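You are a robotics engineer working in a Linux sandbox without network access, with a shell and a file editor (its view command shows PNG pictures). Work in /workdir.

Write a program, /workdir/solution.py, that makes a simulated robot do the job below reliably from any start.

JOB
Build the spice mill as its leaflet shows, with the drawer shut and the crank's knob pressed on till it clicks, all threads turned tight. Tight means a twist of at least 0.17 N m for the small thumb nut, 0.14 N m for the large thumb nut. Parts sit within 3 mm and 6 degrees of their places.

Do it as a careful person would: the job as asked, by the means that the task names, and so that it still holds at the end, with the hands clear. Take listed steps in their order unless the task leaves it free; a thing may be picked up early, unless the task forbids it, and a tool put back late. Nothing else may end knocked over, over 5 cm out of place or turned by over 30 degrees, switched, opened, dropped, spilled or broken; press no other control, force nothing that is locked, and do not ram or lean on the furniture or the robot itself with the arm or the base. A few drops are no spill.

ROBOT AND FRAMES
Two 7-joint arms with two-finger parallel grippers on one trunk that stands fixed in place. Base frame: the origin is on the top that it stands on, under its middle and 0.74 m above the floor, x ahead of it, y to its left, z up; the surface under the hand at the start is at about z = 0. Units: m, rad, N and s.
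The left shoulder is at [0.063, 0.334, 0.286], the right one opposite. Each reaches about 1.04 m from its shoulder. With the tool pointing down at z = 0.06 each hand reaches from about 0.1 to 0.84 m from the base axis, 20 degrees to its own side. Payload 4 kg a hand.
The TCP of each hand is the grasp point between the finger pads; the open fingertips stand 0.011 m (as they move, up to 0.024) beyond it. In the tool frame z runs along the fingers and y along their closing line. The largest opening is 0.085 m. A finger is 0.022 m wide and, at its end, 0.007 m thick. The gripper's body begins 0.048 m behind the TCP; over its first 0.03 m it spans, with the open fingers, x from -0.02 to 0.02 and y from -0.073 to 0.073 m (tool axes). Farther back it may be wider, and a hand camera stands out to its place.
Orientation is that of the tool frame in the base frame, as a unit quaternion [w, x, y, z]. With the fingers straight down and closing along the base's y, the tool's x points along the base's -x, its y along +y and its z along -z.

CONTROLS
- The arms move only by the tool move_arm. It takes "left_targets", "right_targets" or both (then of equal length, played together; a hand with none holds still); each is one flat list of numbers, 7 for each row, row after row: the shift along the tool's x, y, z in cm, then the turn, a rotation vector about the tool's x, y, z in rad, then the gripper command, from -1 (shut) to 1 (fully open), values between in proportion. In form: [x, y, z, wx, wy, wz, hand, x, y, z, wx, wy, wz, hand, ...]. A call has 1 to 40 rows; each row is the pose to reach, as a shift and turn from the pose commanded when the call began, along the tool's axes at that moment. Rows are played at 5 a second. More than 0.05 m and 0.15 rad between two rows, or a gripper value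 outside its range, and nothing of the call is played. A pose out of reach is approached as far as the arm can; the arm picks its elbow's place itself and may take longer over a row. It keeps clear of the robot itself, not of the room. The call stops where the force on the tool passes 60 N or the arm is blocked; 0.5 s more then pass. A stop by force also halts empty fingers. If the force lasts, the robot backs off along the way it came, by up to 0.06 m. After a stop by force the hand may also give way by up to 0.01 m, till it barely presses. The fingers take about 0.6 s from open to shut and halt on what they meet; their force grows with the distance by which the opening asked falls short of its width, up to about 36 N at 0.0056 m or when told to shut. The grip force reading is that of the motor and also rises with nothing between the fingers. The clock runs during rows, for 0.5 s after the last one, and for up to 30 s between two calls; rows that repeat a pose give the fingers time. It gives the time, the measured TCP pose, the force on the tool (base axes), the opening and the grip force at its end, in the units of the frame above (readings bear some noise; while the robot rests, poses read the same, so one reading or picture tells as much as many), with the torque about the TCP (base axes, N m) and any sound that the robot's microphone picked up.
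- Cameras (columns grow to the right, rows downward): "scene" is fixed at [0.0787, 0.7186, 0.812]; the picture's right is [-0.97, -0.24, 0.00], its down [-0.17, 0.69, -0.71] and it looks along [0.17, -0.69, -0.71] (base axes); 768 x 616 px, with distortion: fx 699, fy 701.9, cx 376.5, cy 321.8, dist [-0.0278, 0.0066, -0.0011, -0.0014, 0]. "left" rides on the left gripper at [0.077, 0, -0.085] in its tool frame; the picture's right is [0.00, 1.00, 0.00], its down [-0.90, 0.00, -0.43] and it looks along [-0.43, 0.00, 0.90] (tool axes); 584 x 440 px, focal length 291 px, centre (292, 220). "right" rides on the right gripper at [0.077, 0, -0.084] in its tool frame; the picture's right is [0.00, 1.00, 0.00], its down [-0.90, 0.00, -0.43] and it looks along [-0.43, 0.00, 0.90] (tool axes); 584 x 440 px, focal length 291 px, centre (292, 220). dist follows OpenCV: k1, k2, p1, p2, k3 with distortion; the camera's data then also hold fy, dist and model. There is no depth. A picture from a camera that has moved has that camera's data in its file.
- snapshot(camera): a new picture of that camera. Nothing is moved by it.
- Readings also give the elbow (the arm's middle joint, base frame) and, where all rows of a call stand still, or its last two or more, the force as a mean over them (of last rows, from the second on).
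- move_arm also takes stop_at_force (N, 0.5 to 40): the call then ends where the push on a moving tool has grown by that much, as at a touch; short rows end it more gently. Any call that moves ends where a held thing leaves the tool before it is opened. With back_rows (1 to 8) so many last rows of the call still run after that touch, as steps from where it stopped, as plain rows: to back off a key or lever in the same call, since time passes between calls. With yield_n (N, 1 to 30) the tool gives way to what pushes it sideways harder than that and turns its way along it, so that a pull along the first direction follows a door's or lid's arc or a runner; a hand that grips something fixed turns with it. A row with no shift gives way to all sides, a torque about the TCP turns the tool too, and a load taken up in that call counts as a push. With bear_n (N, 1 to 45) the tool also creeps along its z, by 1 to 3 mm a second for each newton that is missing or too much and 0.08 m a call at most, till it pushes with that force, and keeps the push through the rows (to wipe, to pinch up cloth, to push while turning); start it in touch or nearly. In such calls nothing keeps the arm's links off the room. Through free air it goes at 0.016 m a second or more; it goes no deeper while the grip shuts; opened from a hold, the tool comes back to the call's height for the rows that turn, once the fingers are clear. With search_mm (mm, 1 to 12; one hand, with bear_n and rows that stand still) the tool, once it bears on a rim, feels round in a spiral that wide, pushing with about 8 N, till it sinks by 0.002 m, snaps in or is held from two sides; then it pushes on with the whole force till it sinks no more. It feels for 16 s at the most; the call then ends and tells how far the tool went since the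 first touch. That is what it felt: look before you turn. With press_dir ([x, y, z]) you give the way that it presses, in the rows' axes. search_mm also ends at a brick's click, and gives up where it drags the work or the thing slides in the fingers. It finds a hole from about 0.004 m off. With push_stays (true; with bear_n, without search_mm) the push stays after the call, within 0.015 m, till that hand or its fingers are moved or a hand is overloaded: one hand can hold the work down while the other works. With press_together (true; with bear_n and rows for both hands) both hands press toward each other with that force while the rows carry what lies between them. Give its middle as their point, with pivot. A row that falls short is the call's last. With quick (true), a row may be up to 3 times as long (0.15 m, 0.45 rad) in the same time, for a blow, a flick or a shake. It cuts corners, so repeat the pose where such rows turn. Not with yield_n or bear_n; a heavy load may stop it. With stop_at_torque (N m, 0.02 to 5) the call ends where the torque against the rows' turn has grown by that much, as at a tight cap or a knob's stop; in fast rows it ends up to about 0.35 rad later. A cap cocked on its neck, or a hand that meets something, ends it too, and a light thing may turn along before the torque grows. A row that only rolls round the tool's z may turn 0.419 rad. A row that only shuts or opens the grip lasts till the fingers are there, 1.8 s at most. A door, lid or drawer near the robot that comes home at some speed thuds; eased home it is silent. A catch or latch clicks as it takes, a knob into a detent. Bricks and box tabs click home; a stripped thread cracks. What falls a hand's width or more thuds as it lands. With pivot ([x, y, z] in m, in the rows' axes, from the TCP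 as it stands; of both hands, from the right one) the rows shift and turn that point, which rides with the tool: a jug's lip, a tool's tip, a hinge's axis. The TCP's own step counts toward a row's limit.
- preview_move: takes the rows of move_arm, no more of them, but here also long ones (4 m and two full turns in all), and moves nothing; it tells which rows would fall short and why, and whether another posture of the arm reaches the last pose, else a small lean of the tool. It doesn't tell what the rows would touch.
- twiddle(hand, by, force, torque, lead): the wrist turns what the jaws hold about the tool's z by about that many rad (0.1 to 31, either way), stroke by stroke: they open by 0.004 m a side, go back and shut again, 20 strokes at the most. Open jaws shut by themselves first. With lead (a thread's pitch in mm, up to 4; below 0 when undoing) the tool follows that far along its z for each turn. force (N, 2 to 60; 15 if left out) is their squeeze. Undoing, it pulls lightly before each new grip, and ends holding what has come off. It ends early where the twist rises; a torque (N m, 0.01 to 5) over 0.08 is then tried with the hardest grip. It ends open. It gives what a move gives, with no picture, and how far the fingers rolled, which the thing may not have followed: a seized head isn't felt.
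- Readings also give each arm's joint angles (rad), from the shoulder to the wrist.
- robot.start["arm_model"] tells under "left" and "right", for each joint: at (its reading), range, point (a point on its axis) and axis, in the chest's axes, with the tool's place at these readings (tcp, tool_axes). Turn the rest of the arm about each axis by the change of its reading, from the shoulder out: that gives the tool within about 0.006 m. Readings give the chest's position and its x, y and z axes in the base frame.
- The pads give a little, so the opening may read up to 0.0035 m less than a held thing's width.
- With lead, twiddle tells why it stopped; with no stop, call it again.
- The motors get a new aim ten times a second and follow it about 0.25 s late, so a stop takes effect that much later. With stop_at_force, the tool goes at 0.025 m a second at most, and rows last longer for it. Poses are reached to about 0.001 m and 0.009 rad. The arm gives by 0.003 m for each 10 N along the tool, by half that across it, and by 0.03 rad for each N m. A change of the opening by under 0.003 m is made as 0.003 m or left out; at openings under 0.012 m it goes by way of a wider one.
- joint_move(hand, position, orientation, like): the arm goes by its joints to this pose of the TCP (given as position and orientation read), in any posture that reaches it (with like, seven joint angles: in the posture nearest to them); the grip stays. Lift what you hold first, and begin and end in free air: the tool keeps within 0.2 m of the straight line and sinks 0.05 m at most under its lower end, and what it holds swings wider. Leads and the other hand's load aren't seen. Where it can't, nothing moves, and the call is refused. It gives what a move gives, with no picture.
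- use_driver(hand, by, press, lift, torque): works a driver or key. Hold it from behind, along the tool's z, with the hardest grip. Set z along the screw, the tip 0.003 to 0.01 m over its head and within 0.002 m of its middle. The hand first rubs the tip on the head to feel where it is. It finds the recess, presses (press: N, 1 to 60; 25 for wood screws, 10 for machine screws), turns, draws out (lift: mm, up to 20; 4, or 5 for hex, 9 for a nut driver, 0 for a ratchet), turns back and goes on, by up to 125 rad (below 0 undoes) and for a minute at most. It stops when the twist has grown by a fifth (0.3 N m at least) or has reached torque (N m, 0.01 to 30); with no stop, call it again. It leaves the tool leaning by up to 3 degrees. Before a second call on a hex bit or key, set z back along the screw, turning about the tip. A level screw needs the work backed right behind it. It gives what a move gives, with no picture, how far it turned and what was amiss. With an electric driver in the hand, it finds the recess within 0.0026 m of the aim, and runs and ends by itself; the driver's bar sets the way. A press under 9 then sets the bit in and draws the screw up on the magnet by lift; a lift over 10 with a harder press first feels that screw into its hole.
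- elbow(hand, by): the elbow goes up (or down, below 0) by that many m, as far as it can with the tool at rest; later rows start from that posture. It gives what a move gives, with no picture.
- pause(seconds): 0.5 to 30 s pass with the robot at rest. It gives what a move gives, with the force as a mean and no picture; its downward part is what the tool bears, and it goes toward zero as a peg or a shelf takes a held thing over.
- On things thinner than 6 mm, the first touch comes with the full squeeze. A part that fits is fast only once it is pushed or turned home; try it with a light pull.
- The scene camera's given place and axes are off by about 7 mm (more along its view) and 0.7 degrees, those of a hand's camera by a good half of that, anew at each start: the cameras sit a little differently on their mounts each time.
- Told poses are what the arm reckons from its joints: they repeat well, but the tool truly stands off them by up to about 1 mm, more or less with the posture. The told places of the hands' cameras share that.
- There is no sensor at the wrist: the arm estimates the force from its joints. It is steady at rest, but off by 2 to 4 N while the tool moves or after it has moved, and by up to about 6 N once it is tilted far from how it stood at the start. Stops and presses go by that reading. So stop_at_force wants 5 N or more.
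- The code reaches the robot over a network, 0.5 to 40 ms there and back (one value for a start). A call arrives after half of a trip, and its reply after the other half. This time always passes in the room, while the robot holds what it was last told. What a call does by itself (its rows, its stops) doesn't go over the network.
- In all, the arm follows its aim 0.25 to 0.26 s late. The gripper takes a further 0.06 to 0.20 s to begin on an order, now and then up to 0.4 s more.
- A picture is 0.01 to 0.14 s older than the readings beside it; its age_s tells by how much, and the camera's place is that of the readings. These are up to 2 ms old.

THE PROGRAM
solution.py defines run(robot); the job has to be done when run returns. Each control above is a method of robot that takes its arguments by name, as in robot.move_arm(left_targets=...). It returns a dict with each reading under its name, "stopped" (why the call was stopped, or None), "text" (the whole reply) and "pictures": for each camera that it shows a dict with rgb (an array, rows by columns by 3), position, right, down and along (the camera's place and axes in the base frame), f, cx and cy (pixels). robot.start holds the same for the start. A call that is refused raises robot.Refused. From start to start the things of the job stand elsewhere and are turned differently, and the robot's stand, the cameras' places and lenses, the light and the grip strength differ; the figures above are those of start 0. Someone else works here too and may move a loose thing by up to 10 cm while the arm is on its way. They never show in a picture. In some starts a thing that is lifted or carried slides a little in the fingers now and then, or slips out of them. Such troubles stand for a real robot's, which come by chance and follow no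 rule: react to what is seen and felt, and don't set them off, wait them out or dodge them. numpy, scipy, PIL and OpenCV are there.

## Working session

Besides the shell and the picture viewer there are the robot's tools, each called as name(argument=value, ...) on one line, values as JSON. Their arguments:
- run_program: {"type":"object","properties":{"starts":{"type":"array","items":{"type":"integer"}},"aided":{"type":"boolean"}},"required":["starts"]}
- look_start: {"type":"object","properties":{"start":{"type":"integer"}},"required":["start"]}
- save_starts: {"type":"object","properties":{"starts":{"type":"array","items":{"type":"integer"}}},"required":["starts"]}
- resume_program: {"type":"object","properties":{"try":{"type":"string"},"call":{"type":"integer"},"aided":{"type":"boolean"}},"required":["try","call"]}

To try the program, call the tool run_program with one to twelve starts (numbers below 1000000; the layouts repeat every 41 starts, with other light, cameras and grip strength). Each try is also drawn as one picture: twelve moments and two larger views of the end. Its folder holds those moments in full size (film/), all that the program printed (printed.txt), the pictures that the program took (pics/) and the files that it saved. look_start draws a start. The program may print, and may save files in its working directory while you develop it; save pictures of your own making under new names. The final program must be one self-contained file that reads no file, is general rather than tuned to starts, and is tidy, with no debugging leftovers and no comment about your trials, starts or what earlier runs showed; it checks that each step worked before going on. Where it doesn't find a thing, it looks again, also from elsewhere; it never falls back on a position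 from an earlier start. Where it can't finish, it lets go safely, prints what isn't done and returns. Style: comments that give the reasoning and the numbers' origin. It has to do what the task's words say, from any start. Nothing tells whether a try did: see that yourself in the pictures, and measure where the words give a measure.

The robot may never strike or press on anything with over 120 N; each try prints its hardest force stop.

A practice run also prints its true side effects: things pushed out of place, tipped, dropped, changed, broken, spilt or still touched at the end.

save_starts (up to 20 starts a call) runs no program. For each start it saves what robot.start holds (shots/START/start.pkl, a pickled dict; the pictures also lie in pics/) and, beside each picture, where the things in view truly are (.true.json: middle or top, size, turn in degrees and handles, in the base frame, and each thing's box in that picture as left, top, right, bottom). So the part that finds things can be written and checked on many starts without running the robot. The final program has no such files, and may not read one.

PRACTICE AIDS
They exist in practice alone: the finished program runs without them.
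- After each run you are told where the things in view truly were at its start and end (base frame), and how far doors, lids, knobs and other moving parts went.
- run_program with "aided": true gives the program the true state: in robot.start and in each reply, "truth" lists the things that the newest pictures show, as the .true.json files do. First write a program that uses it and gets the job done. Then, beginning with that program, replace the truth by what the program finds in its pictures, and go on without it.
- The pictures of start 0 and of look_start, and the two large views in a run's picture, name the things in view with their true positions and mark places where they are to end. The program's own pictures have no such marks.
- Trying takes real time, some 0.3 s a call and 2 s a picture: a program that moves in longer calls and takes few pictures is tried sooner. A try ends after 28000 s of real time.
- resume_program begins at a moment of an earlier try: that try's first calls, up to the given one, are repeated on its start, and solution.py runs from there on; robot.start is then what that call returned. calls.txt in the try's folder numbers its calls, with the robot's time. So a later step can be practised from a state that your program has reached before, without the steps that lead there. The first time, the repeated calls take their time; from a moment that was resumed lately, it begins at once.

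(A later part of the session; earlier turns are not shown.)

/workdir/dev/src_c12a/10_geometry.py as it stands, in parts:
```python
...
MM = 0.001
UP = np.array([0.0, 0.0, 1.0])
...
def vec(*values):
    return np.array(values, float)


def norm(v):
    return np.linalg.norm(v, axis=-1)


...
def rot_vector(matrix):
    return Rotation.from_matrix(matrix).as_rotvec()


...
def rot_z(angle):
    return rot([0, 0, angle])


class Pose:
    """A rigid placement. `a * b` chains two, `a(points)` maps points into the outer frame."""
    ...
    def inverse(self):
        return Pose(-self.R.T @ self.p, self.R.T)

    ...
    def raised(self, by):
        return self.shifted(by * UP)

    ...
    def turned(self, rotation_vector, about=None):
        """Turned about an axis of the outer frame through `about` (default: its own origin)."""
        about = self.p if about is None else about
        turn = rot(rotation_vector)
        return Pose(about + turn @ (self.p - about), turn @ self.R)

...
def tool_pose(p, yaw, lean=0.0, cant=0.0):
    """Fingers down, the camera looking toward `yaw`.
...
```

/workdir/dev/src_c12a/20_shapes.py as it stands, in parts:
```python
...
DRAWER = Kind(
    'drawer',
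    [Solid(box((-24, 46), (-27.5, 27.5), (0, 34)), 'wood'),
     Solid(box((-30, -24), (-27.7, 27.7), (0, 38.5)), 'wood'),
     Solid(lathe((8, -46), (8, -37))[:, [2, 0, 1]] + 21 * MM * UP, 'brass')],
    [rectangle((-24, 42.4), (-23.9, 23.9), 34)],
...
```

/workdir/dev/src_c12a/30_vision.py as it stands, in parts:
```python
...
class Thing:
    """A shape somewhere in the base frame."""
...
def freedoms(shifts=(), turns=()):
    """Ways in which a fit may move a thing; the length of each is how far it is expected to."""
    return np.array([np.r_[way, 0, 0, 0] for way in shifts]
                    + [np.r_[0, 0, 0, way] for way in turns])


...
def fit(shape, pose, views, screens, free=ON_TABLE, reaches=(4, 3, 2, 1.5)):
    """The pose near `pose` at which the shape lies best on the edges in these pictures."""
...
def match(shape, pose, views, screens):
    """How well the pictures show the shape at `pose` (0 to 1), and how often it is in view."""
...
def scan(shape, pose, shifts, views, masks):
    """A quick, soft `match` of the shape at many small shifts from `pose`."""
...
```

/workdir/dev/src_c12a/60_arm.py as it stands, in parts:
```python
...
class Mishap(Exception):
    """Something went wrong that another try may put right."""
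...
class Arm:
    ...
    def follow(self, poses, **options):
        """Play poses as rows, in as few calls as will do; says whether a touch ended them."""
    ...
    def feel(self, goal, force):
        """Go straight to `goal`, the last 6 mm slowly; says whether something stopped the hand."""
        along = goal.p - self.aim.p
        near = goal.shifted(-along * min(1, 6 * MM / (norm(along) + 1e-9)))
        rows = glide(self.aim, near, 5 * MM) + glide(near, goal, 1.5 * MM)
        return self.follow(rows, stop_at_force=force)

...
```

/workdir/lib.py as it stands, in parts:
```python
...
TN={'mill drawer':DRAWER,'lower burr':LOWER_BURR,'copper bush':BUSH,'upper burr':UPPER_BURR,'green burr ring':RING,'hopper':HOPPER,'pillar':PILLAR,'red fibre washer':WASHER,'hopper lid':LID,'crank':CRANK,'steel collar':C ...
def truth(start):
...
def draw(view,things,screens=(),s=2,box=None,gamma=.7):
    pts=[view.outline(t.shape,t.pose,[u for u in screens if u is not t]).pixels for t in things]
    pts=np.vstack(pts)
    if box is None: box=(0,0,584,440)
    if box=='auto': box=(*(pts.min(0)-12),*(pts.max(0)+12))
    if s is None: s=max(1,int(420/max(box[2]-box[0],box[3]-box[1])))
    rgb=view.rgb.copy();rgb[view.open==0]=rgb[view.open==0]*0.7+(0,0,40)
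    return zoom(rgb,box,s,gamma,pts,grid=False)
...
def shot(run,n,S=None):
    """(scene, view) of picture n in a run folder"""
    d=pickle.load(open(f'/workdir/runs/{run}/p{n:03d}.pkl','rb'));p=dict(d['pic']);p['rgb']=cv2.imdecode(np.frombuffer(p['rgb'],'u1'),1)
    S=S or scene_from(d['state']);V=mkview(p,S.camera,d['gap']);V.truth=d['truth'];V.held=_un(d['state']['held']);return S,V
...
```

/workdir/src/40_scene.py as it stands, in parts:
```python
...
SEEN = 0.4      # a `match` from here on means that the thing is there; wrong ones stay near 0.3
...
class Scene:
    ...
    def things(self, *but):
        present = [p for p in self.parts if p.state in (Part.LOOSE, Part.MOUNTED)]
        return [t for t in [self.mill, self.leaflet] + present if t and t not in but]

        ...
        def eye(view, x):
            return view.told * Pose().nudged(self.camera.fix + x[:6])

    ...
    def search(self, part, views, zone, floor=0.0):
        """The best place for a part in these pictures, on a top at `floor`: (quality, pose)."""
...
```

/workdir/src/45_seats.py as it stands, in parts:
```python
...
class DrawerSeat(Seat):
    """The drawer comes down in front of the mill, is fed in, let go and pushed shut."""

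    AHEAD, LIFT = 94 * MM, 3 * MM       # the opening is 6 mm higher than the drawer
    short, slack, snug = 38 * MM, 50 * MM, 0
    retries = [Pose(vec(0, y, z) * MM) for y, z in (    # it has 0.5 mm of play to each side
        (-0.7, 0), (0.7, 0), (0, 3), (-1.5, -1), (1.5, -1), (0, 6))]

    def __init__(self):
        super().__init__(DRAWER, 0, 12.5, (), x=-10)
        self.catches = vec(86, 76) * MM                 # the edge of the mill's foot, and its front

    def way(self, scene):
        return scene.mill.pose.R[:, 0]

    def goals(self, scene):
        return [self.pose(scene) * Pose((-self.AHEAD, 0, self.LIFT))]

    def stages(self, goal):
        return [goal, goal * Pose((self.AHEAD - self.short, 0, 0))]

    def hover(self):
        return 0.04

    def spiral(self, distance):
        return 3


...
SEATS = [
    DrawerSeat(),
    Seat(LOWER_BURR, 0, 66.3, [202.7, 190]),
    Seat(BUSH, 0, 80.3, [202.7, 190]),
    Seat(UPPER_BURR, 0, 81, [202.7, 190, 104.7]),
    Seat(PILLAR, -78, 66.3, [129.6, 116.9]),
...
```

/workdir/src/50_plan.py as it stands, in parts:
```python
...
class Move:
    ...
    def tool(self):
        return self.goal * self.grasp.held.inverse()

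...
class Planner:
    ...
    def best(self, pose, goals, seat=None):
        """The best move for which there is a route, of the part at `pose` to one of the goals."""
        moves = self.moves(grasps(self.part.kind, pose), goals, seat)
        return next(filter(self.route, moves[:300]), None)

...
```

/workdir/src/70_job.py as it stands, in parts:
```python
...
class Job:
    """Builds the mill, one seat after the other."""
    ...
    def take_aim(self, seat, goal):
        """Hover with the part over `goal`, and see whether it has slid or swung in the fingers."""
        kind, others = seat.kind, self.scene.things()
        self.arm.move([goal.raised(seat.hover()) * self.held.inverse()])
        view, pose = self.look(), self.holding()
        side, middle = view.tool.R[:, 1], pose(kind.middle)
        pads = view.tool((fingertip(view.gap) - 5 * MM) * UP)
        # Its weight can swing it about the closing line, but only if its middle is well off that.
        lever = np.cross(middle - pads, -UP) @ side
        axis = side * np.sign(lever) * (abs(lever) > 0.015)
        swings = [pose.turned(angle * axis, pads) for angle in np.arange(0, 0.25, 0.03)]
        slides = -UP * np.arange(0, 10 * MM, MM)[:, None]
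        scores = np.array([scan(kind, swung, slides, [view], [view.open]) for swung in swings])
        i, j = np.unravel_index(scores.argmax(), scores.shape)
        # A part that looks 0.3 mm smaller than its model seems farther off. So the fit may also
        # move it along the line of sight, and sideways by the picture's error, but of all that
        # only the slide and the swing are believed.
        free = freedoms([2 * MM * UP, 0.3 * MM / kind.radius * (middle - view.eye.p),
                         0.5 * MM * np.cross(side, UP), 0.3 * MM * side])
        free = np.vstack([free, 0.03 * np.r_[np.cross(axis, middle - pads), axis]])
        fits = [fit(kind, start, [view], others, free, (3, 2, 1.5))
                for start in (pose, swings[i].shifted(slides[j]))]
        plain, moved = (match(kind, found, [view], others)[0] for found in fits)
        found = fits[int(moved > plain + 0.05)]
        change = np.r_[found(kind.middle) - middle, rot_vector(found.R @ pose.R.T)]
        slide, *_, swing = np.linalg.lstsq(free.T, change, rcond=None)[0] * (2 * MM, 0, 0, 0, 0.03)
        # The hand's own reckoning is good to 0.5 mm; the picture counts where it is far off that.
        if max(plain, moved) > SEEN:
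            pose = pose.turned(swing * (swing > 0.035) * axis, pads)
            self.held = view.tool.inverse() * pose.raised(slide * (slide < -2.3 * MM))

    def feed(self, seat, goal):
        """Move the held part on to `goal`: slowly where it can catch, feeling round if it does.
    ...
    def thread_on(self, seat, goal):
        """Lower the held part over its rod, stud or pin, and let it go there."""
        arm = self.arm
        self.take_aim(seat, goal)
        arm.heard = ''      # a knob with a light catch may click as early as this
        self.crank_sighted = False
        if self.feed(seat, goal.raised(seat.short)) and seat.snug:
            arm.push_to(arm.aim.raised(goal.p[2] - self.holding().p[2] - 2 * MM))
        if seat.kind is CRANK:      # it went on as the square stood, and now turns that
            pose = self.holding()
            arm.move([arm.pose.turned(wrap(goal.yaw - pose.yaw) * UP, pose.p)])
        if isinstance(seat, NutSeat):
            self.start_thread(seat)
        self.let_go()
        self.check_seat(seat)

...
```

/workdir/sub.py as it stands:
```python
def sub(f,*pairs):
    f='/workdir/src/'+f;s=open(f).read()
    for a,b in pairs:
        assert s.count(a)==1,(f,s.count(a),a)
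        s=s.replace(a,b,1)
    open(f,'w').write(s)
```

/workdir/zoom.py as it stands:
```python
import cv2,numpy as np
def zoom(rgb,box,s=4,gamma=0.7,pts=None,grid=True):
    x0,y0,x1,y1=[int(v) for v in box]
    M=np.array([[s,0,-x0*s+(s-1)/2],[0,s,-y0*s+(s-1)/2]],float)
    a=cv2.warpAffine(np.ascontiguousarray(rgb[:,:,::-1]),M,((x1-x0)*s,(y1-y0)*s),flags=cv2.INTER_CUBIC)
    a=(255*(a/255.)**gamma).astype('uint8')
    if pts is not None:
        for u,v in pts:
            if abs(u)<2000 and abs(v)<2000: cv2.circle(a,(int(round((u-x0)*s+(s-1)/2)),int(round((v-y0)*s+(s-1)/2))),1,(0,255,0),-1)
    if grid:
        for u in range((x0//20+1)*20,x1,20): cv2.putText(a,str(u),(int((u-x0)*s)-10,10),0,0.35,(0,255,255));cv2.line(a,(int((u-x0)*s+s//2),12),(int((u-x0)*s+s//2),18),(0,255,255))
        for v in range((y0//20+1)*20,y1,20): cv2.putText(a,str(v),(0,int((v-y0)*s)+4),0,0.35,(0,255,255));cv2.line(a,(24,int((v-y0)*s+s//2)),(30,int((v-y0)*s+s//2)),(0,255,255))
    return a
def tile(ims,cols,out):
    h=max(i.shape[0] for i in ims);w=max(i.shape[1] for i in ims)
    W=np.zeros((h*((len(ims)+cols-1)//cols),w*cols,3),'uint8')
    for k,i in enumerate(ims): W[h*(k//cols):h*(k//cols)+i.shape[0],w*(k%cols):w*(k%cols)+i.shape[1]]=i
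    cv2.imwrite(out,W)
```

```bash
cd /workdir && cat > t62.py <<'EOF'
exec(open('lib.py').read())
ims=[]
for run,n in (('033_start55',35),('033_start57',50),('033_start62',50),('031_start16',0),('033_start58',0),('033_start54',0)):
    if not n:
        L=open(f'runs/{run}/log.txt').read().split('\n');n=next(int(L[i-1].split()[0]) for i,l in enumerate(L) if l.startswith('take_aim'))
    S,V=shot(run,n);T=V.truth if isinstance(V.truth,list) else V.truth['things']
    pose=V.tool*V.held;best=[]
    for dz in (0,3,6,9):
        free=freedoms([2*MM*UP,2*MM*np.cross(V.tool.R[:,1],UP),.5*MM*V.tool.R[:,1]],0.05*np.eye(3))
        f=fit(DRAWER,pose.raised(-dz*MM),[V],S.things(),free,(5,4,3,2,1.5));best.append((match(DRAWER,f,[V],S.things())[0],f))
    q,f=max(best,key=lambda b:b[0])
    print(run,[round(float(b[0]),2) for b in best],[np.round((np.array(t['centre'])-pose(DRAWER.middle))*1e3,1) for t in T if 'drawer' in t['name']],np.round((f(DRAWER.middle)-pose(DRAWER.middle))*1e3,1),rot_vector(f.R@pose.R.T))
    ims.append(draw(V,[Thing(DRAWER,f)],s=2,box=(220,130,540,330)))
tile(ims,3,'v/a.png')
EOF
python t62.py; ./LL 033_start62 'MOVE drawer' '==== 1' 150 | grep -v -E "PIC|joint_move" | cut -c1-150 | awk 'NR<22 || /MISHAP|MOVE|take_aim|HUNT|let_go|refit|along/'
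```

```text
033_start55 [0.39, 0.74, 0.55, 0.2] [array([-0.2, -1.8, -4.1])] [ 1.5  0.8 -3.8] [ 0.045  0.026 -0.01 ]
033_start57 [0.32, 0.39, 0.75, 0.71] [array([-0.5,  0.6, -6.3])] [-0.9 -0.5 -7.1] [ 0.049  0.038 -0.   ]
033_start62 [0.54, 0.79, 0.79, 0.79] [array([ 0. ,  0.7, -3.6])] [-0.3  1.1 -6.2] [-0.021  0.014  0.003]
031_start16 [0.39, 0.78, 0.75, 0.27] [array([-1.1,  0.4, -2.6])] [-0.3 -0.8 -4.6] [ 0.021  0.018 -0.002]
033_start58 [0.78, 0.76, 0.16, 0.08] [array([-0.3,  0. , -0.7])] [-0.1  1.3 -1.5] [ 0.002  0.009 -0.   ]
033_start54 [0.8, 0.8, 0.49, 0.34] [array([ 0.4, -0.2, -0. ])] [-0.1 -1.2 -2.3] [ 0.002  0.002 -0.001]
MOVE drawer seat cost 1.57 hold 6.0 from [441.0,-10.1,54.5] yaw 2.773 lean 0.000 to [214.0,-57.8,70.0] yaw 1.571 lean 0.000
  42 t122.2  [440.7,-10.3,114.0] yaw 2.773 lean 0.000 n8 err [-0.3,-0.2,-0.5] 0.002 F[-0.4,0.1,0.4] g13.9  
refit drawer q 0.72 moved [0.8,0.5,0.0] 0.003 
  44 t123.2  [441.5,-10.0,114.1] yaw 2.773 lean 0.000 n2 err [-0.1,-0.5,-0.4] 0.004 F[-0.1,0.0,-0.9] g13.9  
  45 t126.7 S10 [441.8,-9.2,54.0] yaw 2.773 lean 0.000 n15 err [0.2,0.3,-0.5] 0.004 F[-0.3,1.1,0.3] g13.9  
  46 t127.6  [441.8,-9.4,53.8] yaw 2.773 lean -0.005 n1 err [0.2,0.1,-0.7] 0.007 F[-0.7,1.0,1.9] g5.9  
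  47 t128.5  [441.8,-9.7,74.9] yaw 2.773 lean -0.005 n2 err [0.2,-0.2,0.4] 0.007 F[-0.7,0.9,0.8] g5.9  
  48 t132.8  [212.5,-57.1,303.1] yaw 1.568 lean 0.001 n19 err [-1.5,0.7,-1.4] 0.003 F[-1.4,1.8,-2.0] g5.9  
  49 t134.5  [214.8,-57.4,109.2] yaw 1.571 lean -0.003 n6 err [1.0,0.5,-0.1] 0.005 F[-1.4,1.5,1.3] g5.9  
take_aim shift [0,0,0] slid [0.1,-0.0,0.8] turn [-0.004,0.002,-0.003] 
  51 t137.3 S10 [215.1,-57.6,69.2] yaw 1.569 lean -0.004 n11 err [1.3,0.4,-0.0] 0.005 F[-1.7,0.9,-0.3] g5.9  
  52 t140.0 S7 [223.1,-57.6,69.4] yaw 1.574 lean -0.007 n30 err [-47.2,0.5,0.2] 0.004 F[-2.3,1.3,0.3] g5.9  TOUCH 11 
  53 t143.9 {'bear_n': 9,'press_dir': [0.0,-1.0,-0.0],'search_mm': 3} [230.1,-58.0,73.7] yaw 1.575 lean -0.006 n8 err [7.0,-0.4,4.3] 0.075 F[-2.2,1.6,
  54 t145.7 S7 [227.0,-58.0,72.6] yaw 1.572 lean -0.004 n21 err [-43.3,-0.1,0.9] 0.001 F[-2.0,1.3,0.3] g6.5  TOUCH 7 (
  55 t153.4 {'bear_n': 9,'press_dir': [0.0,-1.0,0.0],'search_mm': 3} [232.7,-56.2,78.4] yaw 1.581 lean 0.035 n8 err [5.7,1.8,5.8] 0.059 F[-1.4,1.1,0.4
  56 t155.0 S7 [231.0,-58.8,77.3] yaw 1.572 lean -0.006 n17 err [-39.3,-0.7,-0.0] 0.008 F[-1.0,1.2,-0.5] g6.5  TOUCH 5 (
  57 t160.3 {'bear_n': 9,'press_dir': [0.0,-1.0,-0.01],'search_mm': 3} [243.9,-59.2,88.3] yaw 1.571 lean -0.009 n8 err [12.9,-0.4,11.0] 0.142 F[-2.3,3
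  58 t161.4 S7 [238.0,-58.0,85.7] yaw 1.574 lean -0.001 n12 err [-32.3,1.0,0.8] 0.004 F[-0.3,-0.6,0.1] g0.0  TOUCH 3 (
MISHAP Slip: the jaws are empty
  59 t162.3  [237.1,-58.6,84.8] yaw 1.574 lean -0.001 n1 err [-0.9,0.4,-0.1] 0.004 F[0.6,-1.4,-0.5] g13.9  
  60 t164.7  [280.9,-59.4,290.4] yaw 1.574 lean -0.003 n9 err [0.9,-0.8,0.4] 0.004 F[-1.3,1.1,0.0] g13.9  
HUNT drawer [265.3,-57.9,32.1] yaw -0.000 up [-0.003,0.003,1.0]
along_seat drawer q 0.37 off [-80.8,-0.1,-0.5] yaw 0.006 
MOVE drawer seat cost 1.58 hold 6.0 from [221.7,-54.1,56.9] yaw -1.571 lean -0.450 to [214.0,-52.5,72.4] yaw -1.571 lean -0.450
refit drawer q 0.73 moved [0.3,1.4,0.0] 0.001 
take_aim shift [0,0,0] slid [-0.1,-0.6,0.2] turn [-0.003,-0.007,-0.005] 
MISHAP Mishap: the drawer stays caught
let_go [-96.3,-2.0,2.4] yaw -0.003 up [-0.01,0.001,1.0]
refit drawer q 0.53 moved [1.4,-3.2,-0.0] 0.099 
MOVE drawer seat cost 1.90 hold 6.0 from [223.2,-59.8,54.5] yaw 1.471 lean 0.000 to [214.0,-57.8,70.0] yaw 1.571 lean 0.000
refit drawer q 0.55 moved [-1.9,4.5,0.0] 0.147 
take_aim shift [0,0,0] slid [0.1,-0.2,-1.3] turn [-0.0,0.008,0.005] 
MISHAP Slip: stopped in row 8 (right hand): the held thing left the tool; the commanded pose is now the measured one
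HUNT drawer [284.7,-56.6,42.5] yaw -0.013 up [0.135,-0.015,0.991]
MOVE drawer seat cost 1.70 hold 6.0 from [221.8,-59.0,54.5] yaw 1.571 lean 0.000 to [214.0,-57.8,70.0] yaw 1.571 lean 0.000
refit drawer q 0.75 moved [-0.2,0.9,0.0] 0.001 
take_aim shift [0,0,0] slid [-0.0,0.1,-0.2] turn [0.003,0.005,-0.002] 
let_go [-48.0,0.8,13.1] yaw -0.001 up [0.004,-0.001,1.0]
along_seat drawer q 0.71 off [-38.3,0.1,-0.5] yaw 0.003 
along_seat drawer q 0.58 off [-0.8,0.7,-0.1] yaw 0.001 
```

View /workdir/v/a.png

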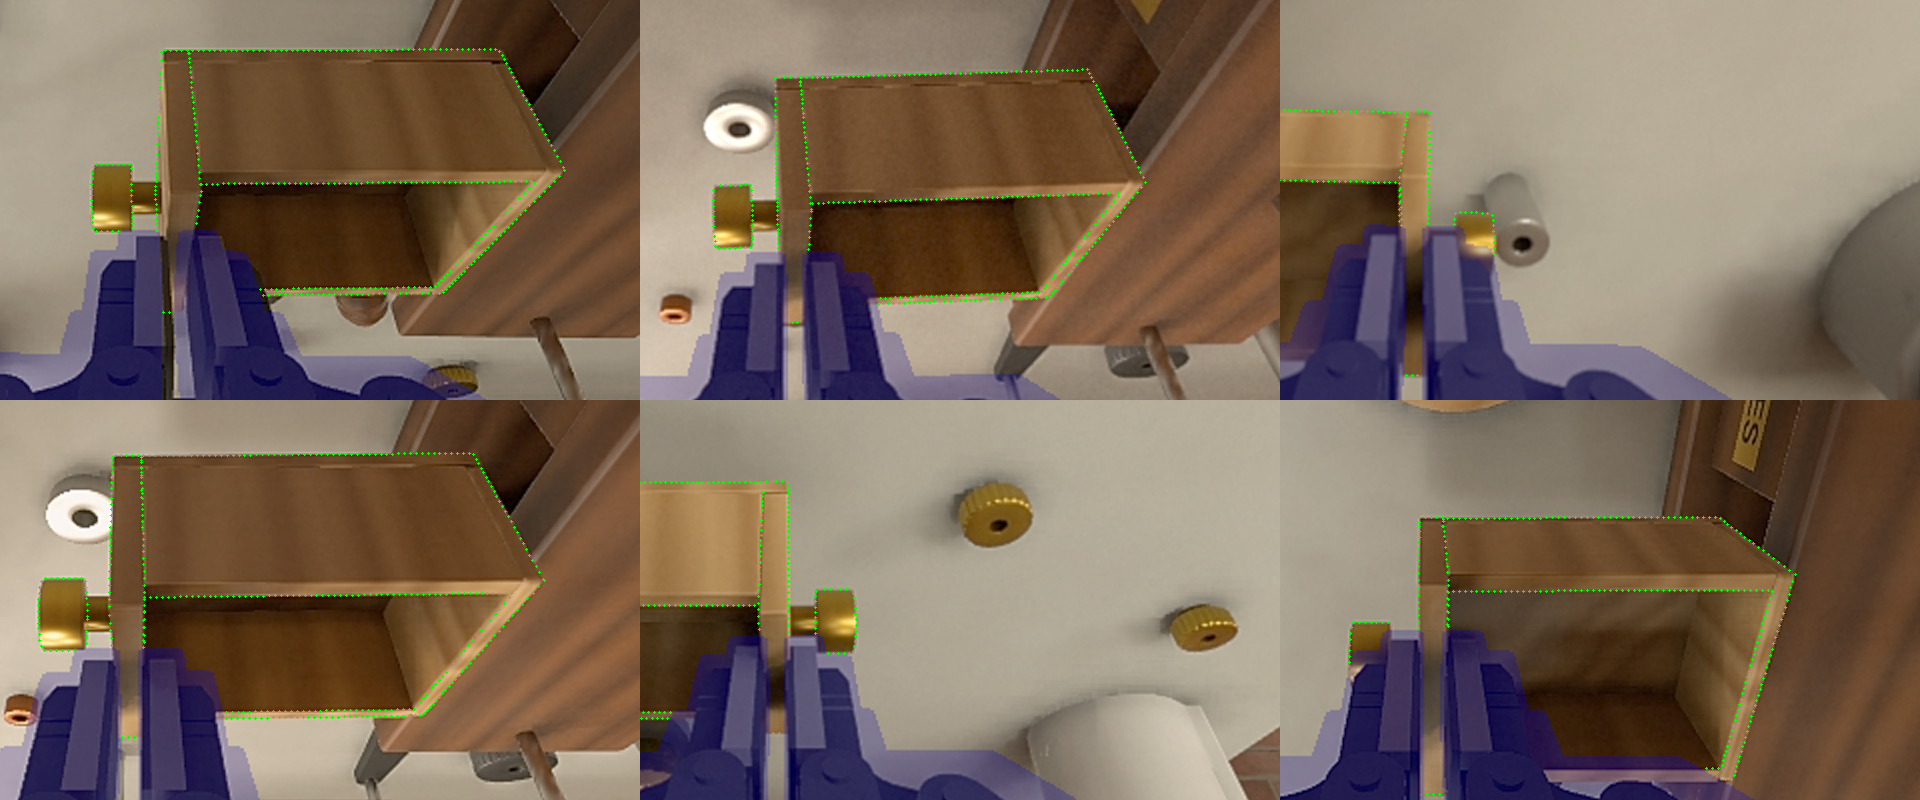

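```bash
cd /workdir && cat > t64.py <<'EOF'
import glob,re,sys
for d in sorted(sum([glob.glob(f'runs/{r}_start*') for r in sys.argv[1:]],[])):
    try: L=open(d+'/log.txt').read().split('\n')
    except: continue
    out=[];on=False
    for l in L:
        if l.startswith('calibrate'): mx=float(re.search(r'\[([-\d.]*)',l)[1])
        if l.startswith('MOVE'):
            on=l.startswith('MOVE drawer seat')
            if on: out.append('| h'+re.search(r'hold (\d+)',l)[1]+' l'+l.split()[-1][:5]);x0=float(re.search(r'to \[([-\d.]*)',l)[1])
        elif l.startswith('====') : on=False
        elif on:
            m=re.search(r'\[([-\d.]*), ([-\d.]*), ([-\d.]*)\] yaw',l)
            if l.startswith('take_aim'): out.append('s'+re.search(r'slid \[.*?, .*?, (.*?)\]',l)[1])
            elif 'search_mm' in l: out.append(f'S{float(m[1])-x0:.0f}')
            elif 'TOUCH' in l: out.append(f'T{float(m[1])-x0:.0f}')
            elif l.startswith('MISHAP'): out.append(l[7:40]);on=False
            elif l.startswith('let_go'): out.append('ok')
    s=' '.join(out)
    if 'T' in s or 'Slip' in s: print(d[5:],s)
    else: print(re.findall(r'h\d+',s)[-1:],end='')
EOF
python t64.py 029 03?
```

```text
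['h6']029_start11 | h55 l0.000 s-0.1 T16 S71 ok
['h55']['h6']['h6']['h55']['h55']029_start19 | h6 l0.000 s-0.5 T16 S70 ok
['h55']['h6']['h55']030_start21 | h6 l0.000 s0.5 T17 S18 T17 S17 T17 S71 T61 ok
030_start23 | h55 l0.000 s-0.5 T16 S71 ok
['h55']['h6']030_start26 | h6 l-0.45 Mishap: the jaws did not close on | h6 l-0.45 | h6 l-0.45 s-0.1 T15 S16 T15 S70 ok
030_start27 | h6 l-0.65 s-0.5 T16 S17 T16 S18 T16 S17 T16 S17 T16 S16 T16 S17 T16 S20 T18 S18 Mishap: the drawer stays caught | h6 l-0.80 s-0.6 ok
['h6']030_start29 | h6 l0.250 s-0.1 T17 S72 ok
030_start30 | h55 l0.000 Slip: stopped in row 4 (right han | h55 l0.000 s-0.3 ok
['h55']030_start32 | h6 l-0.45 s-0.6 T16 S17 ok
031_start16 | h6 l-0.45 s-4.6 T17 S19 T18 S19 T18 S20 T19 S23 Slip: stopped in row 8 (right han | h6 l-0.45 s-0.8 T15 S19 T17 S18 T17 S18 T51 ok
031_start22 | h55 l0.000 s-1.0 T15 S71 ok
031_start27 | h6 l-0.65 s-0.0 T16 S17 ok
031_start31 | h55 l0.000 s-0.4 T16 S70 T70 ok
['h55']031_start34 | h55 l0.000 s0.3 T16 S71 ok
['h6']['h6']['h6']['h55']['h55']031_start7 | h6 l-0.65 s-0.6 T17 S18 T16 S17 T16 S18 T17 S18 T16 S18 ok
032_start42 | h6 l-0.45 s0.3 T17 S17 T17 S18 T17 S18 ok
['h55']['h55']['h6']['h55']032_start47 | h55 l0.000 s1.0 T16 S71 ok
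['h6']['h55']['h6']032_start51 | h6 l0.250 s-0.5 T17 S71 ok
['h55']032_start53 | h55 l0.000 s-0.0 T16 S71 ok
033_start49 | h55 l0.000 s-1.1 T14 S70 ok
['h55']['h6']033_start55 | h6 l-0.45 s-5.4 T16 S19 T17 S18 T18 S18 T17 S19 T18 S19 T18 S18 T17 S18 T14 S20 T19 S22 T22 S31 Slip: stopped in row 8 (right han
033_start56 | h55 l0.000 s-0.0 T15 S71 ok
033_start57 | h6 l-0.45 s-9.1 T17 S19 Slip: stopped in row 3 (right han
033_start58 | h6 l-0.45 s-0.1 T16 S71 ok
033_start59 | h55 l0.000 s-0.1 T14 S70 ok
['h6']033_start61 | h55 l0.000 s-1.5 T14 S71 T62 ok
033_start62 | h6 l0.000 s0.8 T9 S16 T13 S19 T17 S30 T24 Slip: the jaws are empty | h6 l-0.45 s0.2 T17 S17 T16 S17 T17 S17 T17 S18 T16 S17 T16 S17 T14 S14 Mishap: the drawer stays caught | h6 l0.000 s-1.3 T14 S18 T16 S16 T16 S16 T16 S17 T14 S14 T9 S17 T14 S20 T17 S51 Slip: stopped in row 8 (right han | h6 l0.000 s-0.2 ok
033_start63 | h55 l0.000 s-1.2 T14 S71 ok
```

```bash
cd /workdir && cat > t65.py <<'EOF'
# replay take_aim: t65.py kindprefix runs...
exec(open('lib.py').read())
import re,types
NM={v:k for k,v in TN.items()}
DBG=len(sys.argv)==3 and 'start' in sys.argv[2]
if DBG:
    _m=match
    def match(k,p,v,o):
        r=_m(k,p,v,o);print('   match',round(float(r[0]),2),np.round((p(k.middle)-P0(k.middle))*1e3,1),rot_vector(p.R@P0.R.T));return r
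n_all=0
for d in sorted(sum([glob.glob(f'runs/{r}*') for r in sys.argv[2:]],[])):
    try: L=open(d+'/log.txt').read().split('\n')
    except: continue
    for i,l in enumerate(L):
        if l.startswith('take_aim'):
            mv=next(x for x in L[i::-1] if x.startswith('MOVE'))
            if not re.match(sys.argv[1],mv[5:]): continue
            n=int(L[i-1].split()[0]);S,V=shot(d[5:],n);T=V.truth
            if not T: continue
            T=T if isinstance(T,list) else T['things'];k=S.parts[S.d['part']].kind
            m=re.search(r'(\[[-\d., ]*\]) yaw ([-\d.]*) lean ([-\d.]*)',L[i-2]);tool=tool_pose(np.array(eval(m[1]))*MM,float(m[2]),float(m[3]))
            P0=V.tool*V.held;mid=P0(k.middle);c=[np.array(t['centre']) for t in T if t['name']==NM[k]]
            if not c: continue
            e=min((x-mid for x in c),key=norm)
            J=Job.__new__(Job);J.scene=S;J.held=V.held;J.arm=types.SimpleNamespace(move=lambda p:None);J.look=lambda:V;J.holding=lambda:P0
            J.take_aim(next(s for s in SEATS if s.kind is k),P0)
            est=(V.tool*J.held)(k.middle)-mid;n_all+=1
            if norm(est)>.5*MM or e[2]<-2.4*MM or DBG: print(d[5:],n,k.name,'lean',m[3],'true',np.round(e*1e3,1),'est',np.round(est*1e3,1))
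print(n_all)
EOF
export OMP_NUM_THREADS=1 OPENBLAS_NUM_THREADS=1; for s in 62 57 55; do python t65.py drawer 033_start$s; done
```

```text
   match 0.62 [-0.1 -0.7 -1.3] [0. 0. 0.]
   match 0.62 [-0.1 -0.7 -1.3] [0. 0. 0.]
033_start62 50 drawer lean -0.003 true [ 0.   0.7 -3.6] est [0. 0. 0.]
   match 0.76 [ 0.2 -0.5 -1.2] [0. 0. 0.]
   match 0.76 [ 0.2 -0.7 -1.3] [0. 0. 0.]
033_start62 76 drawer lean -0.448 true [ 0.3  0.3 -0.3] est [0. 0. 0.]
   match 0.76 [-0.1 -0.9  0.6] [0. 0. 0.]
   match 0.77 [-0.1 -1.   0.6] [0. 0. 0.]
033_start62 120 drawer lean 0.003 true [ 0.4 -1.2  1.7] est [0. 0. 0.]
   match 0.78 [-0.2  0.5 -1.6] [0. 0. 0.]
   match 0.8 [-0.2  0.6 -1.9] [0. 0. 0.]
033_start62 163 drawer lean 0.001 true [-0.3  1.   0.5] est [-0.  0.  0.]
4
   match 0.14 [-0.6 -0.2 -0.3] [0. 0. 0.]
   match 0.52 [-0.6 -0.7 -8.6] [0. 0. 0.]
033_start57 50 drawer lean -0.439 true [-0.5  0.6 -6.3] est [ 0.  -0.  -8.3]
1
   match 0.2 [ 0.5 -0.1 -0.5] [0. 0. 0.]
   match 0.55 [ 1.2 -1.  -6. ] [0. 0. 0.]
033_start55 35 drawer lean -0.448 true [-0.2 -1.8 -4.1] est [ 0.  -0.  -5.2]
1
```

```bash
cd /workdir && export OMP_NUM_THREADS=1 OPENBLAS_NUM_THREADS=1; time python t65.py . 029 03 > o1.txt; cat > e.py <<'EOF'
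from sub import sub
sub('70_job.py',
('''                         0.5 * MM * np.cross(side, UP), 0.3 * MM * side])
''','''                         0.5 * MM * np.cross(side, UP), 0.3 * MM * side], 0.005 * np.eye(3))
'''))
EOF
python e.py; python t65.py . 029 03 > o2.txt; cat o1.txt; diff o1.txt o2.txt | grep '^>'; wc -l o2.txt
```

```text
029_start12 65 drawer lean 0.004 true [ 0.4  0.  -1.1] est [-0.2 -0.  -0.8]
029_start12 126 upper burr lean -0.000 true [ 0.3 -0.4 -3.3] est [ 0.  -0.  -4.1]
029_start12 328 crank lean -0.461 true [ 0.1 -5.7 -3.1] est [0. 0. 0.]
029_start18 111 upper burr lean -0.008 true [-0.9  0.3 -4.7] est [ 0.   0.  -6.1]
030_start25 183 hopper lean 0.657 true [-1.   0.1 -6.9] est [ 0.   0.  -6.7]
030_start32 219 small thumb nut lean 0.004 true [-0.4 -0.9 -5.5] est [-0.   0.  -5.4]
031_start16 50 drawer lean -0.439 true [-1.1  0.4 -2.6] est [ 0.   0.  -4.2]
031_start16 348 washer lean 0.248 true [ 0.4 -1.   0.1] est [ 0.   0.  -2.6]
031_start37 185 upper burr lean 0.006 true [-0.   0.4 -2.5] est [ 0.   0.  -3.4]
031_start7 253 hopper lean -0.654 true [ 1.8  0.2 -2.9] est [0. 0. 0.]
032_start51 184 washer lean 0.251 true [ 0.3  0.3 -3.1] est [ 0.  -0.  -2.7]
032_start51 281 small thumb nut lean -0.006 true [ 0.  -0.4 -0.2] est [ 0.   0.  -2.6]
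033_start49 36 drawer lean -0.002 true [-0.4 -0.8 -2. ] est [-0.2 -0.  -0.9]
033_start53 341 lid lean 0.004 true [ 0.1 -0.4 -3.3] est [ 0.   0.  -3.6]
033_start55 35 drawer lean -0.448 true [-0.2 -1.8 -4.1] est [ 0.  -0.  -5.2]
033_start57 50 drawer lean -0.439 true [-0.5  0.6 -6.3] est [ 0.  -0.  -8.3]
033_start59 235 small thumb nut lean 0.005 true [ 0.1 -0.1 -3.5] est [ 0.  -0.  -3.4]
033_start59 286 small thumb nut lean 0.004 true [ 2.  -0.1 -0.7] est [-0. -0. -3.]
033_start61 51 drawer lean 0.002 true [ 0.8 -0.2 -1.6] est [-0.3 -0.  -1.3]
033_start62 50 drawer lean -0.003 true [ 0.   0.7 -3.6] est [0. 0. 0.]
033_start63 35 drawer lean -0.000 true [-0.4 -0.1 -0.3] est [-0.3  0.  -1.4]
033_start63 364 large thumb nut lean -0.006 true [-0.2 -0.4 -3.1] est [ 0.   0.  -3.9]
837
0 o2.txt
real	1m12.541s
user	1m12.507s
sys	0m0.582s
Traceback (most recent call last):
  File "/workdir/t65.py", line 26, in <module>
    J.take_aim(next(s for s in SEATS if s.kind is k),P0)
    ~~~~~~~~~~^^^^^^^^^^^^^^^^^^^^^^^^^^^^^^^^^^^^^^^^^^
  File "/workdir/src/70_job.py", line 240, in take_aim
    slide, *_, swing = np.linalg.lstsq(free.T, change, rcond=None)[0] * (2 * MM, 0, 0, 0, 0.03)
                       ~~~~~~~~~~~~~~~~~~~~~~~~~~~~~~~~~~~~~~~~~~~~~~~^~~~~~~~~~~~~~~~~~~~~~~~~
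ValueError: operands could not be broadcast together with shapes (8,) (5,) 
```

```bash
cd /workdir && export OMP_NUM_THREADS=1 OPENBLAS_NUM_THREADS=1; cat > e.py <<'EOF'
from sub import sub
sub('70_job.py',
('''        slide, *_, swing = np.linalg.lstsq(free.T, change, rcond=None)[0] * (2 * MM, 0, 0, 0, 0.03)
''','''        slide, swing = np.linalg.lstsq(free.T, change, rcond=None)[0][[0, -1]] * (2 * MM, 0.03)
'''))
EOF
python e.py; python t65.py . 029 03 > o2.txt; cat o2.txt
```

```text
029_start12 65 drawer lean 0.004 true [ 0.4  0.  -1.1] est [-0.2 -0.  -0.8]
029_start12 126 upper burr lean -0.000 true [ 0.3 -0.4 -3.3] est [ 0.  -0.  -4.1]
029_start12 328 crank lean -0.461 true [ 0.1 -5.7 -3.1] est [-0.  -0.1 -2.5]
029_start18 111 upper burr lean -0.008 true [-0.9  0.3 -4.7] est [ 0.   0.  -5.7]
030_start25 183 hopper lean 0.657 true [-1.   0.1 -6.9] est [ 0.   0.  -7.1]
030_start32 219 small thumb nut lean 0.004 true [-0.4 -0.9 -5.5] est [ 0.   0.  -5.4]
031_start16 50 drawer lean -0.439 true [-1.1  0.4 -2.6] est [ 0.   0.  -4.2]
031_start16 348 washer lean 0.248 true [ 0.4 -1.   0.1] est [ 0.   0.  -2.7]
031_start37 185 upper burr lean 0.006 true [-0.   0.4 -2.5] est [ 0.   0.  -4.2]
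031_start7 253 hopper lean -0.654 true [ 1.8  0.2 -2.9] est [0. 0. 0.]
032_start51 184 washer lean 0.251 true [ 0.3  0.3 -3.1] est [ 0.   0.  -2.7]
032_start51 281 small thumb nut lean -0.006 true [ 0.  -0.4 -0.2] est [ 0.   0.  -2.6]
033_start49 36 drawer lean -0.002 true [-0.4 -0.8 -2. ] est [-0.2 -0.  -0.9]
033_start53 341 lid lean 0.004 true [ 0.1 -0.4 -3.3] est [ 0.   0.  -3.6]
033_start55 35 drawer lean -0.448 true [-0.2 -1.8 -4.1] est [ 0.  -0.  -5.2]
033_start57 50 drawer lean -0.439 true [-0.5  0.6 -6.3] est [ 0. -0. -8.]
033_start59 235 small thumb nut lean 0.005 true [ 0.1 -0.1 -3.5] est [ 0.   0.  -3.4]
033_start59 286 small thumb nut lean 0.004 true [ 2.  -0.1 -0.7] est [ 0. -0. -3.]
033_start61 51 drawer lean 0.002 true [ 0.8 -0.2 -1.6] est [-0.2 -0.  -1.2]
033_start62 50 drawer lean -0.003 true [ 0.   0.7 -3.6] est [0. 0. 0.]
033_start63 35 drawer lean -0.000 true [-0.4 -0.1 -0.3] est [-0.3  0.  -1.4]
033_start63 364 large thumb nut lean -0.006 true [-0.2 -0.4 -3.1] est [ 0.   0.  -3.9]
837
```

```bash
cd /workdir && cat > e.py <<'EOF'
from sub import sub
sub('70_job.py',
(''', 0.3 * MM * side], 0.005 * np.eye(3))''',''', 0.3 * MM * side])'''),
('''        """Hover with the part over `goal`, and see whether it has slid or swung in the fingers."""
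''','''        """Hover with the part over `goal` and see how it sits now; says whether it has slid."""
'''),
('''        if max(plain, moved) > SEEN:
            pose = pose.turned(swing * (swing > 0.035) * axis, pads)
            self.held = view.tool.inverse() * pose.raised(slide * (slide < -2.3 * MM))
''','''        slid, swung = (max(plain, moved) > SEEN and far for far in (slide < -2.3 * MM, swing > 0.035))
        pose = pose.turned(swung * swing * axis, pads).raised(slid * slide)
        self.held = view.tool.inverse() * pose
        return slid
'''),
('''        self.take_aim(seat, goal)
        if arm.feel(goal * self.held.inverse(), 10):
            raise Mishap('something stands in front of the mill')
        self.feed(seat, seat.stages(goal)[-1])
''','''        if self.take_aim(seat, goal):       # it then hangs askew too, by more than its play
            raise Mishap('the drawer has slid in the fingers')
        ahead, corner_in, *swing_in, _ = (at * self.held.inverse() for at in seat.stages(goal))
        if arm.feel(ahead, 10) or arm.feel(corner_in, 7):
            raise Mishap('the drawer has met something')
        arm.follow(swing_in)
        self.feed(seat, seat.stages(goal)[-1])
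'''),
('''        scores = np.array([scan(kind, swung, slides, [view], [view.open]) for swung in swings])
''','''        scores = np.array([scan(kind, start, slides, [view], [view.open]) for start in swings])
'''))
sub('45_seats.py',
('''    """The drawer comes down in front of the mill, is fed in, let go and pushed shut."""

    AHEAD, LIFT = 94 * MM, 3 * MM       # the opening is 6 mm higher than the drawer
    short, slack, snug = 38 * MM, 50 * MM, 0
    retries = [Pose(vec(0, y, z) * MM) for y, z in (    # it has 0.5 mm of play to each side
        (-0.7, 0), (0.7, 0), (0, 3), (-1.5, -1), (1.5, -1), (0, 6))]

    def __init__(self):
        super().__init__(DRAWER, 0, 12.5, (), x=-10)
        self.catches = vec(86, 76) * MM                 # the edge of the mill's foot, and its front
''','''    """The drawer comes down in front of the mill, is fed in, let go and pushed shut.

    It has 0.5 mm of play to each side, less than the hand's error. So it is offered askew: its left
    corner goes in with room to spare, is brought against that side, and the rest swings in.
    """

    LIFT, SKEW = 4 * MM, 0.12           # the opening is 6 mm higher than the drawer
    CORNER = Pose(vec(46, 27.5, 0) * MM)
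    short, slack, snug, retries = 38 * MM, 50 * MM, 0, []

    def __init__(self):
        super().__init__(DRAWER, 0, 12.5, (), x=-10)
        self.catches = vec(76) * MM     # the opening's mouth
'''),
('''        return [self.pose(scene) * Pose((-self.AHEAD, 0, self.LIFT))]

    def stages(self, goal):
        return [goal, goal * Pose((self.AHEAD - self.short, 0, 0))]
''','''        return [self.pose(scene) * self.entry()[0]]

    def stages(self, goal):
        return [goal * self.entry()[0].inverse() * pose for pose in self.entry()]

    def entry(self):
        """Its poses in the seat's frame, from the corner's depth, its shift to the left and skew."""
        mouth = self.catches[0]
        steps = [(-14 * MM, -3 * MM, self.SKEW)]
        steps += [(4 * MM, left * MM, self.SKEW) for left in (-3, -1.5, 0, 1.5)]
        steps += [(4 * MM, 1.5 * MM, skew) for skew in np.linspace(self.SKEW, 0, 7)]
        steps += [(7 * MM, 1.5 * MM, 0), (10 * MM, 0, 0), (mouth - self.short, 0, 0)]
        return [self.CORNER * Pose((depth - mouth, left, self.LIFT), rot_z(-skew))
                * self.CORNER.inverse() for depth, left, skew in steps]
'''))
EOF
python e.py; python lint.py | tail -1; ./LL 033_start54 'MOVE drawer' '==== 1' 150 | grep -v -E "PIC|joint_move" | cut -c1-150 | sed -n 7,30p; cat dev/x6.py; cat build.py
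```

```text
long [1102, 1963] lines 2307 triple blank 0
  32 t106.5  [51.4,126.5,76.4] yaw -0.493 lean 0.250 n2 err [0.1,0.1,-0.1] 0.003 F[-1.4,0.1,-0.4] g6.0  
  33 t110.0  [294.2,176.4,287.3] yaw -0.502 lean 0.248 n15 err [0.3,-1.4,0.8] 0.006 F[-0.8,-1.5,-0.8] g6.0  
  34 t111.9  [292.9,178.4,86.3] yaw -0.501 lean 0.250 n7 err [-0.9,0.3,-0.1] 0.004 F[-0.7,0.4,-0.8] g6.0  
  35 t114.2 S8 [293.2,178.6,56.4] yaw -0.501 lean 0.250 n9 err [-0.6,0.5,-0.0] 0.004 F[-0.6,-0.9,-0.2] g6.0  
let_go [-40.8,260.5,0.0] yaw 1.070 up [-0.0,-0.001,1.0]
  36 t115.1  [293.2,178.6,56.3] yaw -0.501 lean 0.250 n1 err [-0.6,0.5,-0.1] 0.004 F[-0.5,-0.9,-0.2] g13.9  
  37 t116.0  [293.1,178.4,76.0] yaw -0.499 lean 0.250 n2 err [-0.7,0.3,-0.4] 0.002 F[-0.2,-1.0,-1.4] g13.9  
  38 t116.9  [293.8,178.2,106.7] yaw -0.501 lean 0.250 n2 err [0.0,0.1,0.3] 0.004 F[-1.6,-0.1,0.5] g13.9  
refit drawer q 0.77 moved [-1.2,0.7,0.0] 0.0 
  40 t119.3  [294.2,177.8,290.4] yaw -0.497 lean 0.003 n9 err [0.4,-0.4,0.4] 0.007 F[2.1,0.6,0.1] g13.9  
MOVE drawer seat cost 1.50 hold 6.0 from [290.4,179.8,54.5] yaw -0.498 lean 0.000 to [213.5,-57.0,70.0] yaw -1.572 lean 0.000
  42 t122.4  [289.7,179.4,114.0] yaw -0.497 lean 0.001 n8 err [-0.7,-0.4,-0.5] 0.005 F[1.0,1.2,-1.8] g13.9  
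refit drawer q 0.77 moved [0.1,-0.0,0.0] 0.002 
  44 t123.4  [290.7,179.8,114.7] yaw -0.504 lean -0.002 n2 err [0.2,-0.0,0.2] 0.004 F[2.0,1.9,-0.5] g13.9  
  45 t126.9 S10 [290.3,180.0,54.2] yaw -0.504 lean -0.002 n15 err [-0.2,0.2,-0.3] 0.004 F[0.4,1.6,-0.8] g13.9  
  46 t127.8  [290.3,180.1,54.2] yaw -0.504 lean -0.002 n1 err [-0.2,0.3,-0.3] 0.004 F[0.3,1.9,-0.7] g6.0  
  47 t128.7  [291.1,179.9,74.7] yaw -0.504 lean 0.000 n2 err [0.6,0.1,0.2] 0.003 F[0.0,-0.1,-1.7] g6.0  
  48 t132.8  [213.5,-58.2,303.8] yaw -1.571 lean 0.001 n18 err [0.0,-1.2,-0.7] 0.005 F[1.7,0.5,-2.1] g6.0  
  49 t134.5  [213.5,-56.3,109.7] yaw -1.578 lean 0.000 n6 err [0.1,0.4,0.0] 0.004 F[-0.1,0.3,0.3] g6.0  
take_aim shift [0,0,0] slid [0.0,0.1,0.1] turn [0.002,0.001,0.004] 
  51 t137.4 S10 [213.8,-55.6,70.6] yaw -1.578 lean 0.000 n11 err [0.4,1.3,0.7] 0.003 F[0.1,0.2,0.3] g6.0  
  52 t144.1 S7 [270.7,-55.9,71.0] yaw -1.578 lean 0.000 n30 err [0.8,1.0,1.1] 0.003 F[-1.0,1.0,0.0] g6.0  
  53 t145.2 S6 [270.6,-56.2,68.5] yaw -1.578 lean 0.000 n3 err [0.7,0.7,0.6] 0.003 F[-0.8,0.7,0.2] g6.0  
let_go [-46.7,0.8,14.2] yaw -0.001 up [-0.002,-0.002,1.0]

# practice harness: lay parts on their side (or head) on a free place first, then let the program recover
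_next = Job.next_move
_rng = None
def _next_move(self, seat):
    global _rng
    S = self.scene
    if _rng is None: _rng = np.random.default_rng(int(abs(S.mill.pose.p[0]) * 1e7))
    for p in S.parts:
        if getattr(p, 'laid', False) and p.state == Part.LOOSE and not p.todo:
            p.laid = False; p.state = Part.LOST; p.fell = True
            self.hunt(p)
    busy = [p for p in S.loose() if getattr(p, 'todo', None)]
    if busy: p = busy[0]
    else:
        m = _next(self, seat); p = m.part
        if not m.seat or hasattr(p, 'todo') or len(p.kind.tilts) < 2: return m
        T = p.kind.tilts
        p.todo = [] if _rng.random() > DEV.get('p', 0.7) else [T[1]] if len(T) == 2 or _rng.random() < .5 else [T[2]] if p.kind is KNOB else [T[1], T[2]]
        if not p.todo: return m
    tilt = p.todo.pop(0); P = Planner(S, p)
    places = P.free_places([S.mill.pose((x, 0, 0)) for x in (0, -0.08, -0.14)])
    goals = [(Pose(pl, rot_z(y)) * p.kind.resting(tilt), 1.5 * _rng.random()) for pl in places for y in headings(12)]
    readings = [p.pose.turned(y * UP) for y in (headings(p.kind.turns) if p.kind.turns else headings(8) - p.pose.yaw)] if p.pose.R[2, 2] > .9 else [p.pose]
    G = [g for r in readings for g in grasps(p.kind, r) if abs(g.held.R[1, 1]) > .999]
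    m = next(filter(P.route, P.moves(G, goals)[:200]), None)
    if not m or m.blockers:
        p.todo = []; _log('CANNOT LAY', p.kind.name); return _next(self, seat)
    _log('LAY', p.kind.name, round(tilt, 2)); p.laid = True
    return m
Job.next_move = _next_move
"""build.py [final] [key=value ...] ; resume=runs/xxx/cNNN.pkl"""
import sys,glob,base64,zlib
src=''.join(open(f).read() for f in sorted(glob.glob('/workdir/src/*.py')))
if 'final' not in sys.argv:
    dev={}
    for a in sys.argv[1:]:
        k,v=a.split('=');dev[k]=base64.b64encode(zlib.compress(open(v,'rb').read())).decode() if k=='resume' else v if k=='extra' else eval(v)
    src+=f'\nDEV = {dev!r}\n'+open('/workdir/dev/hooks.py').read()
    if 'extra' in dev: src+=open(dev['extra']).read()
compile(src,'solution.py','exec');open('/workdir/solution.py','w').write(src)
```

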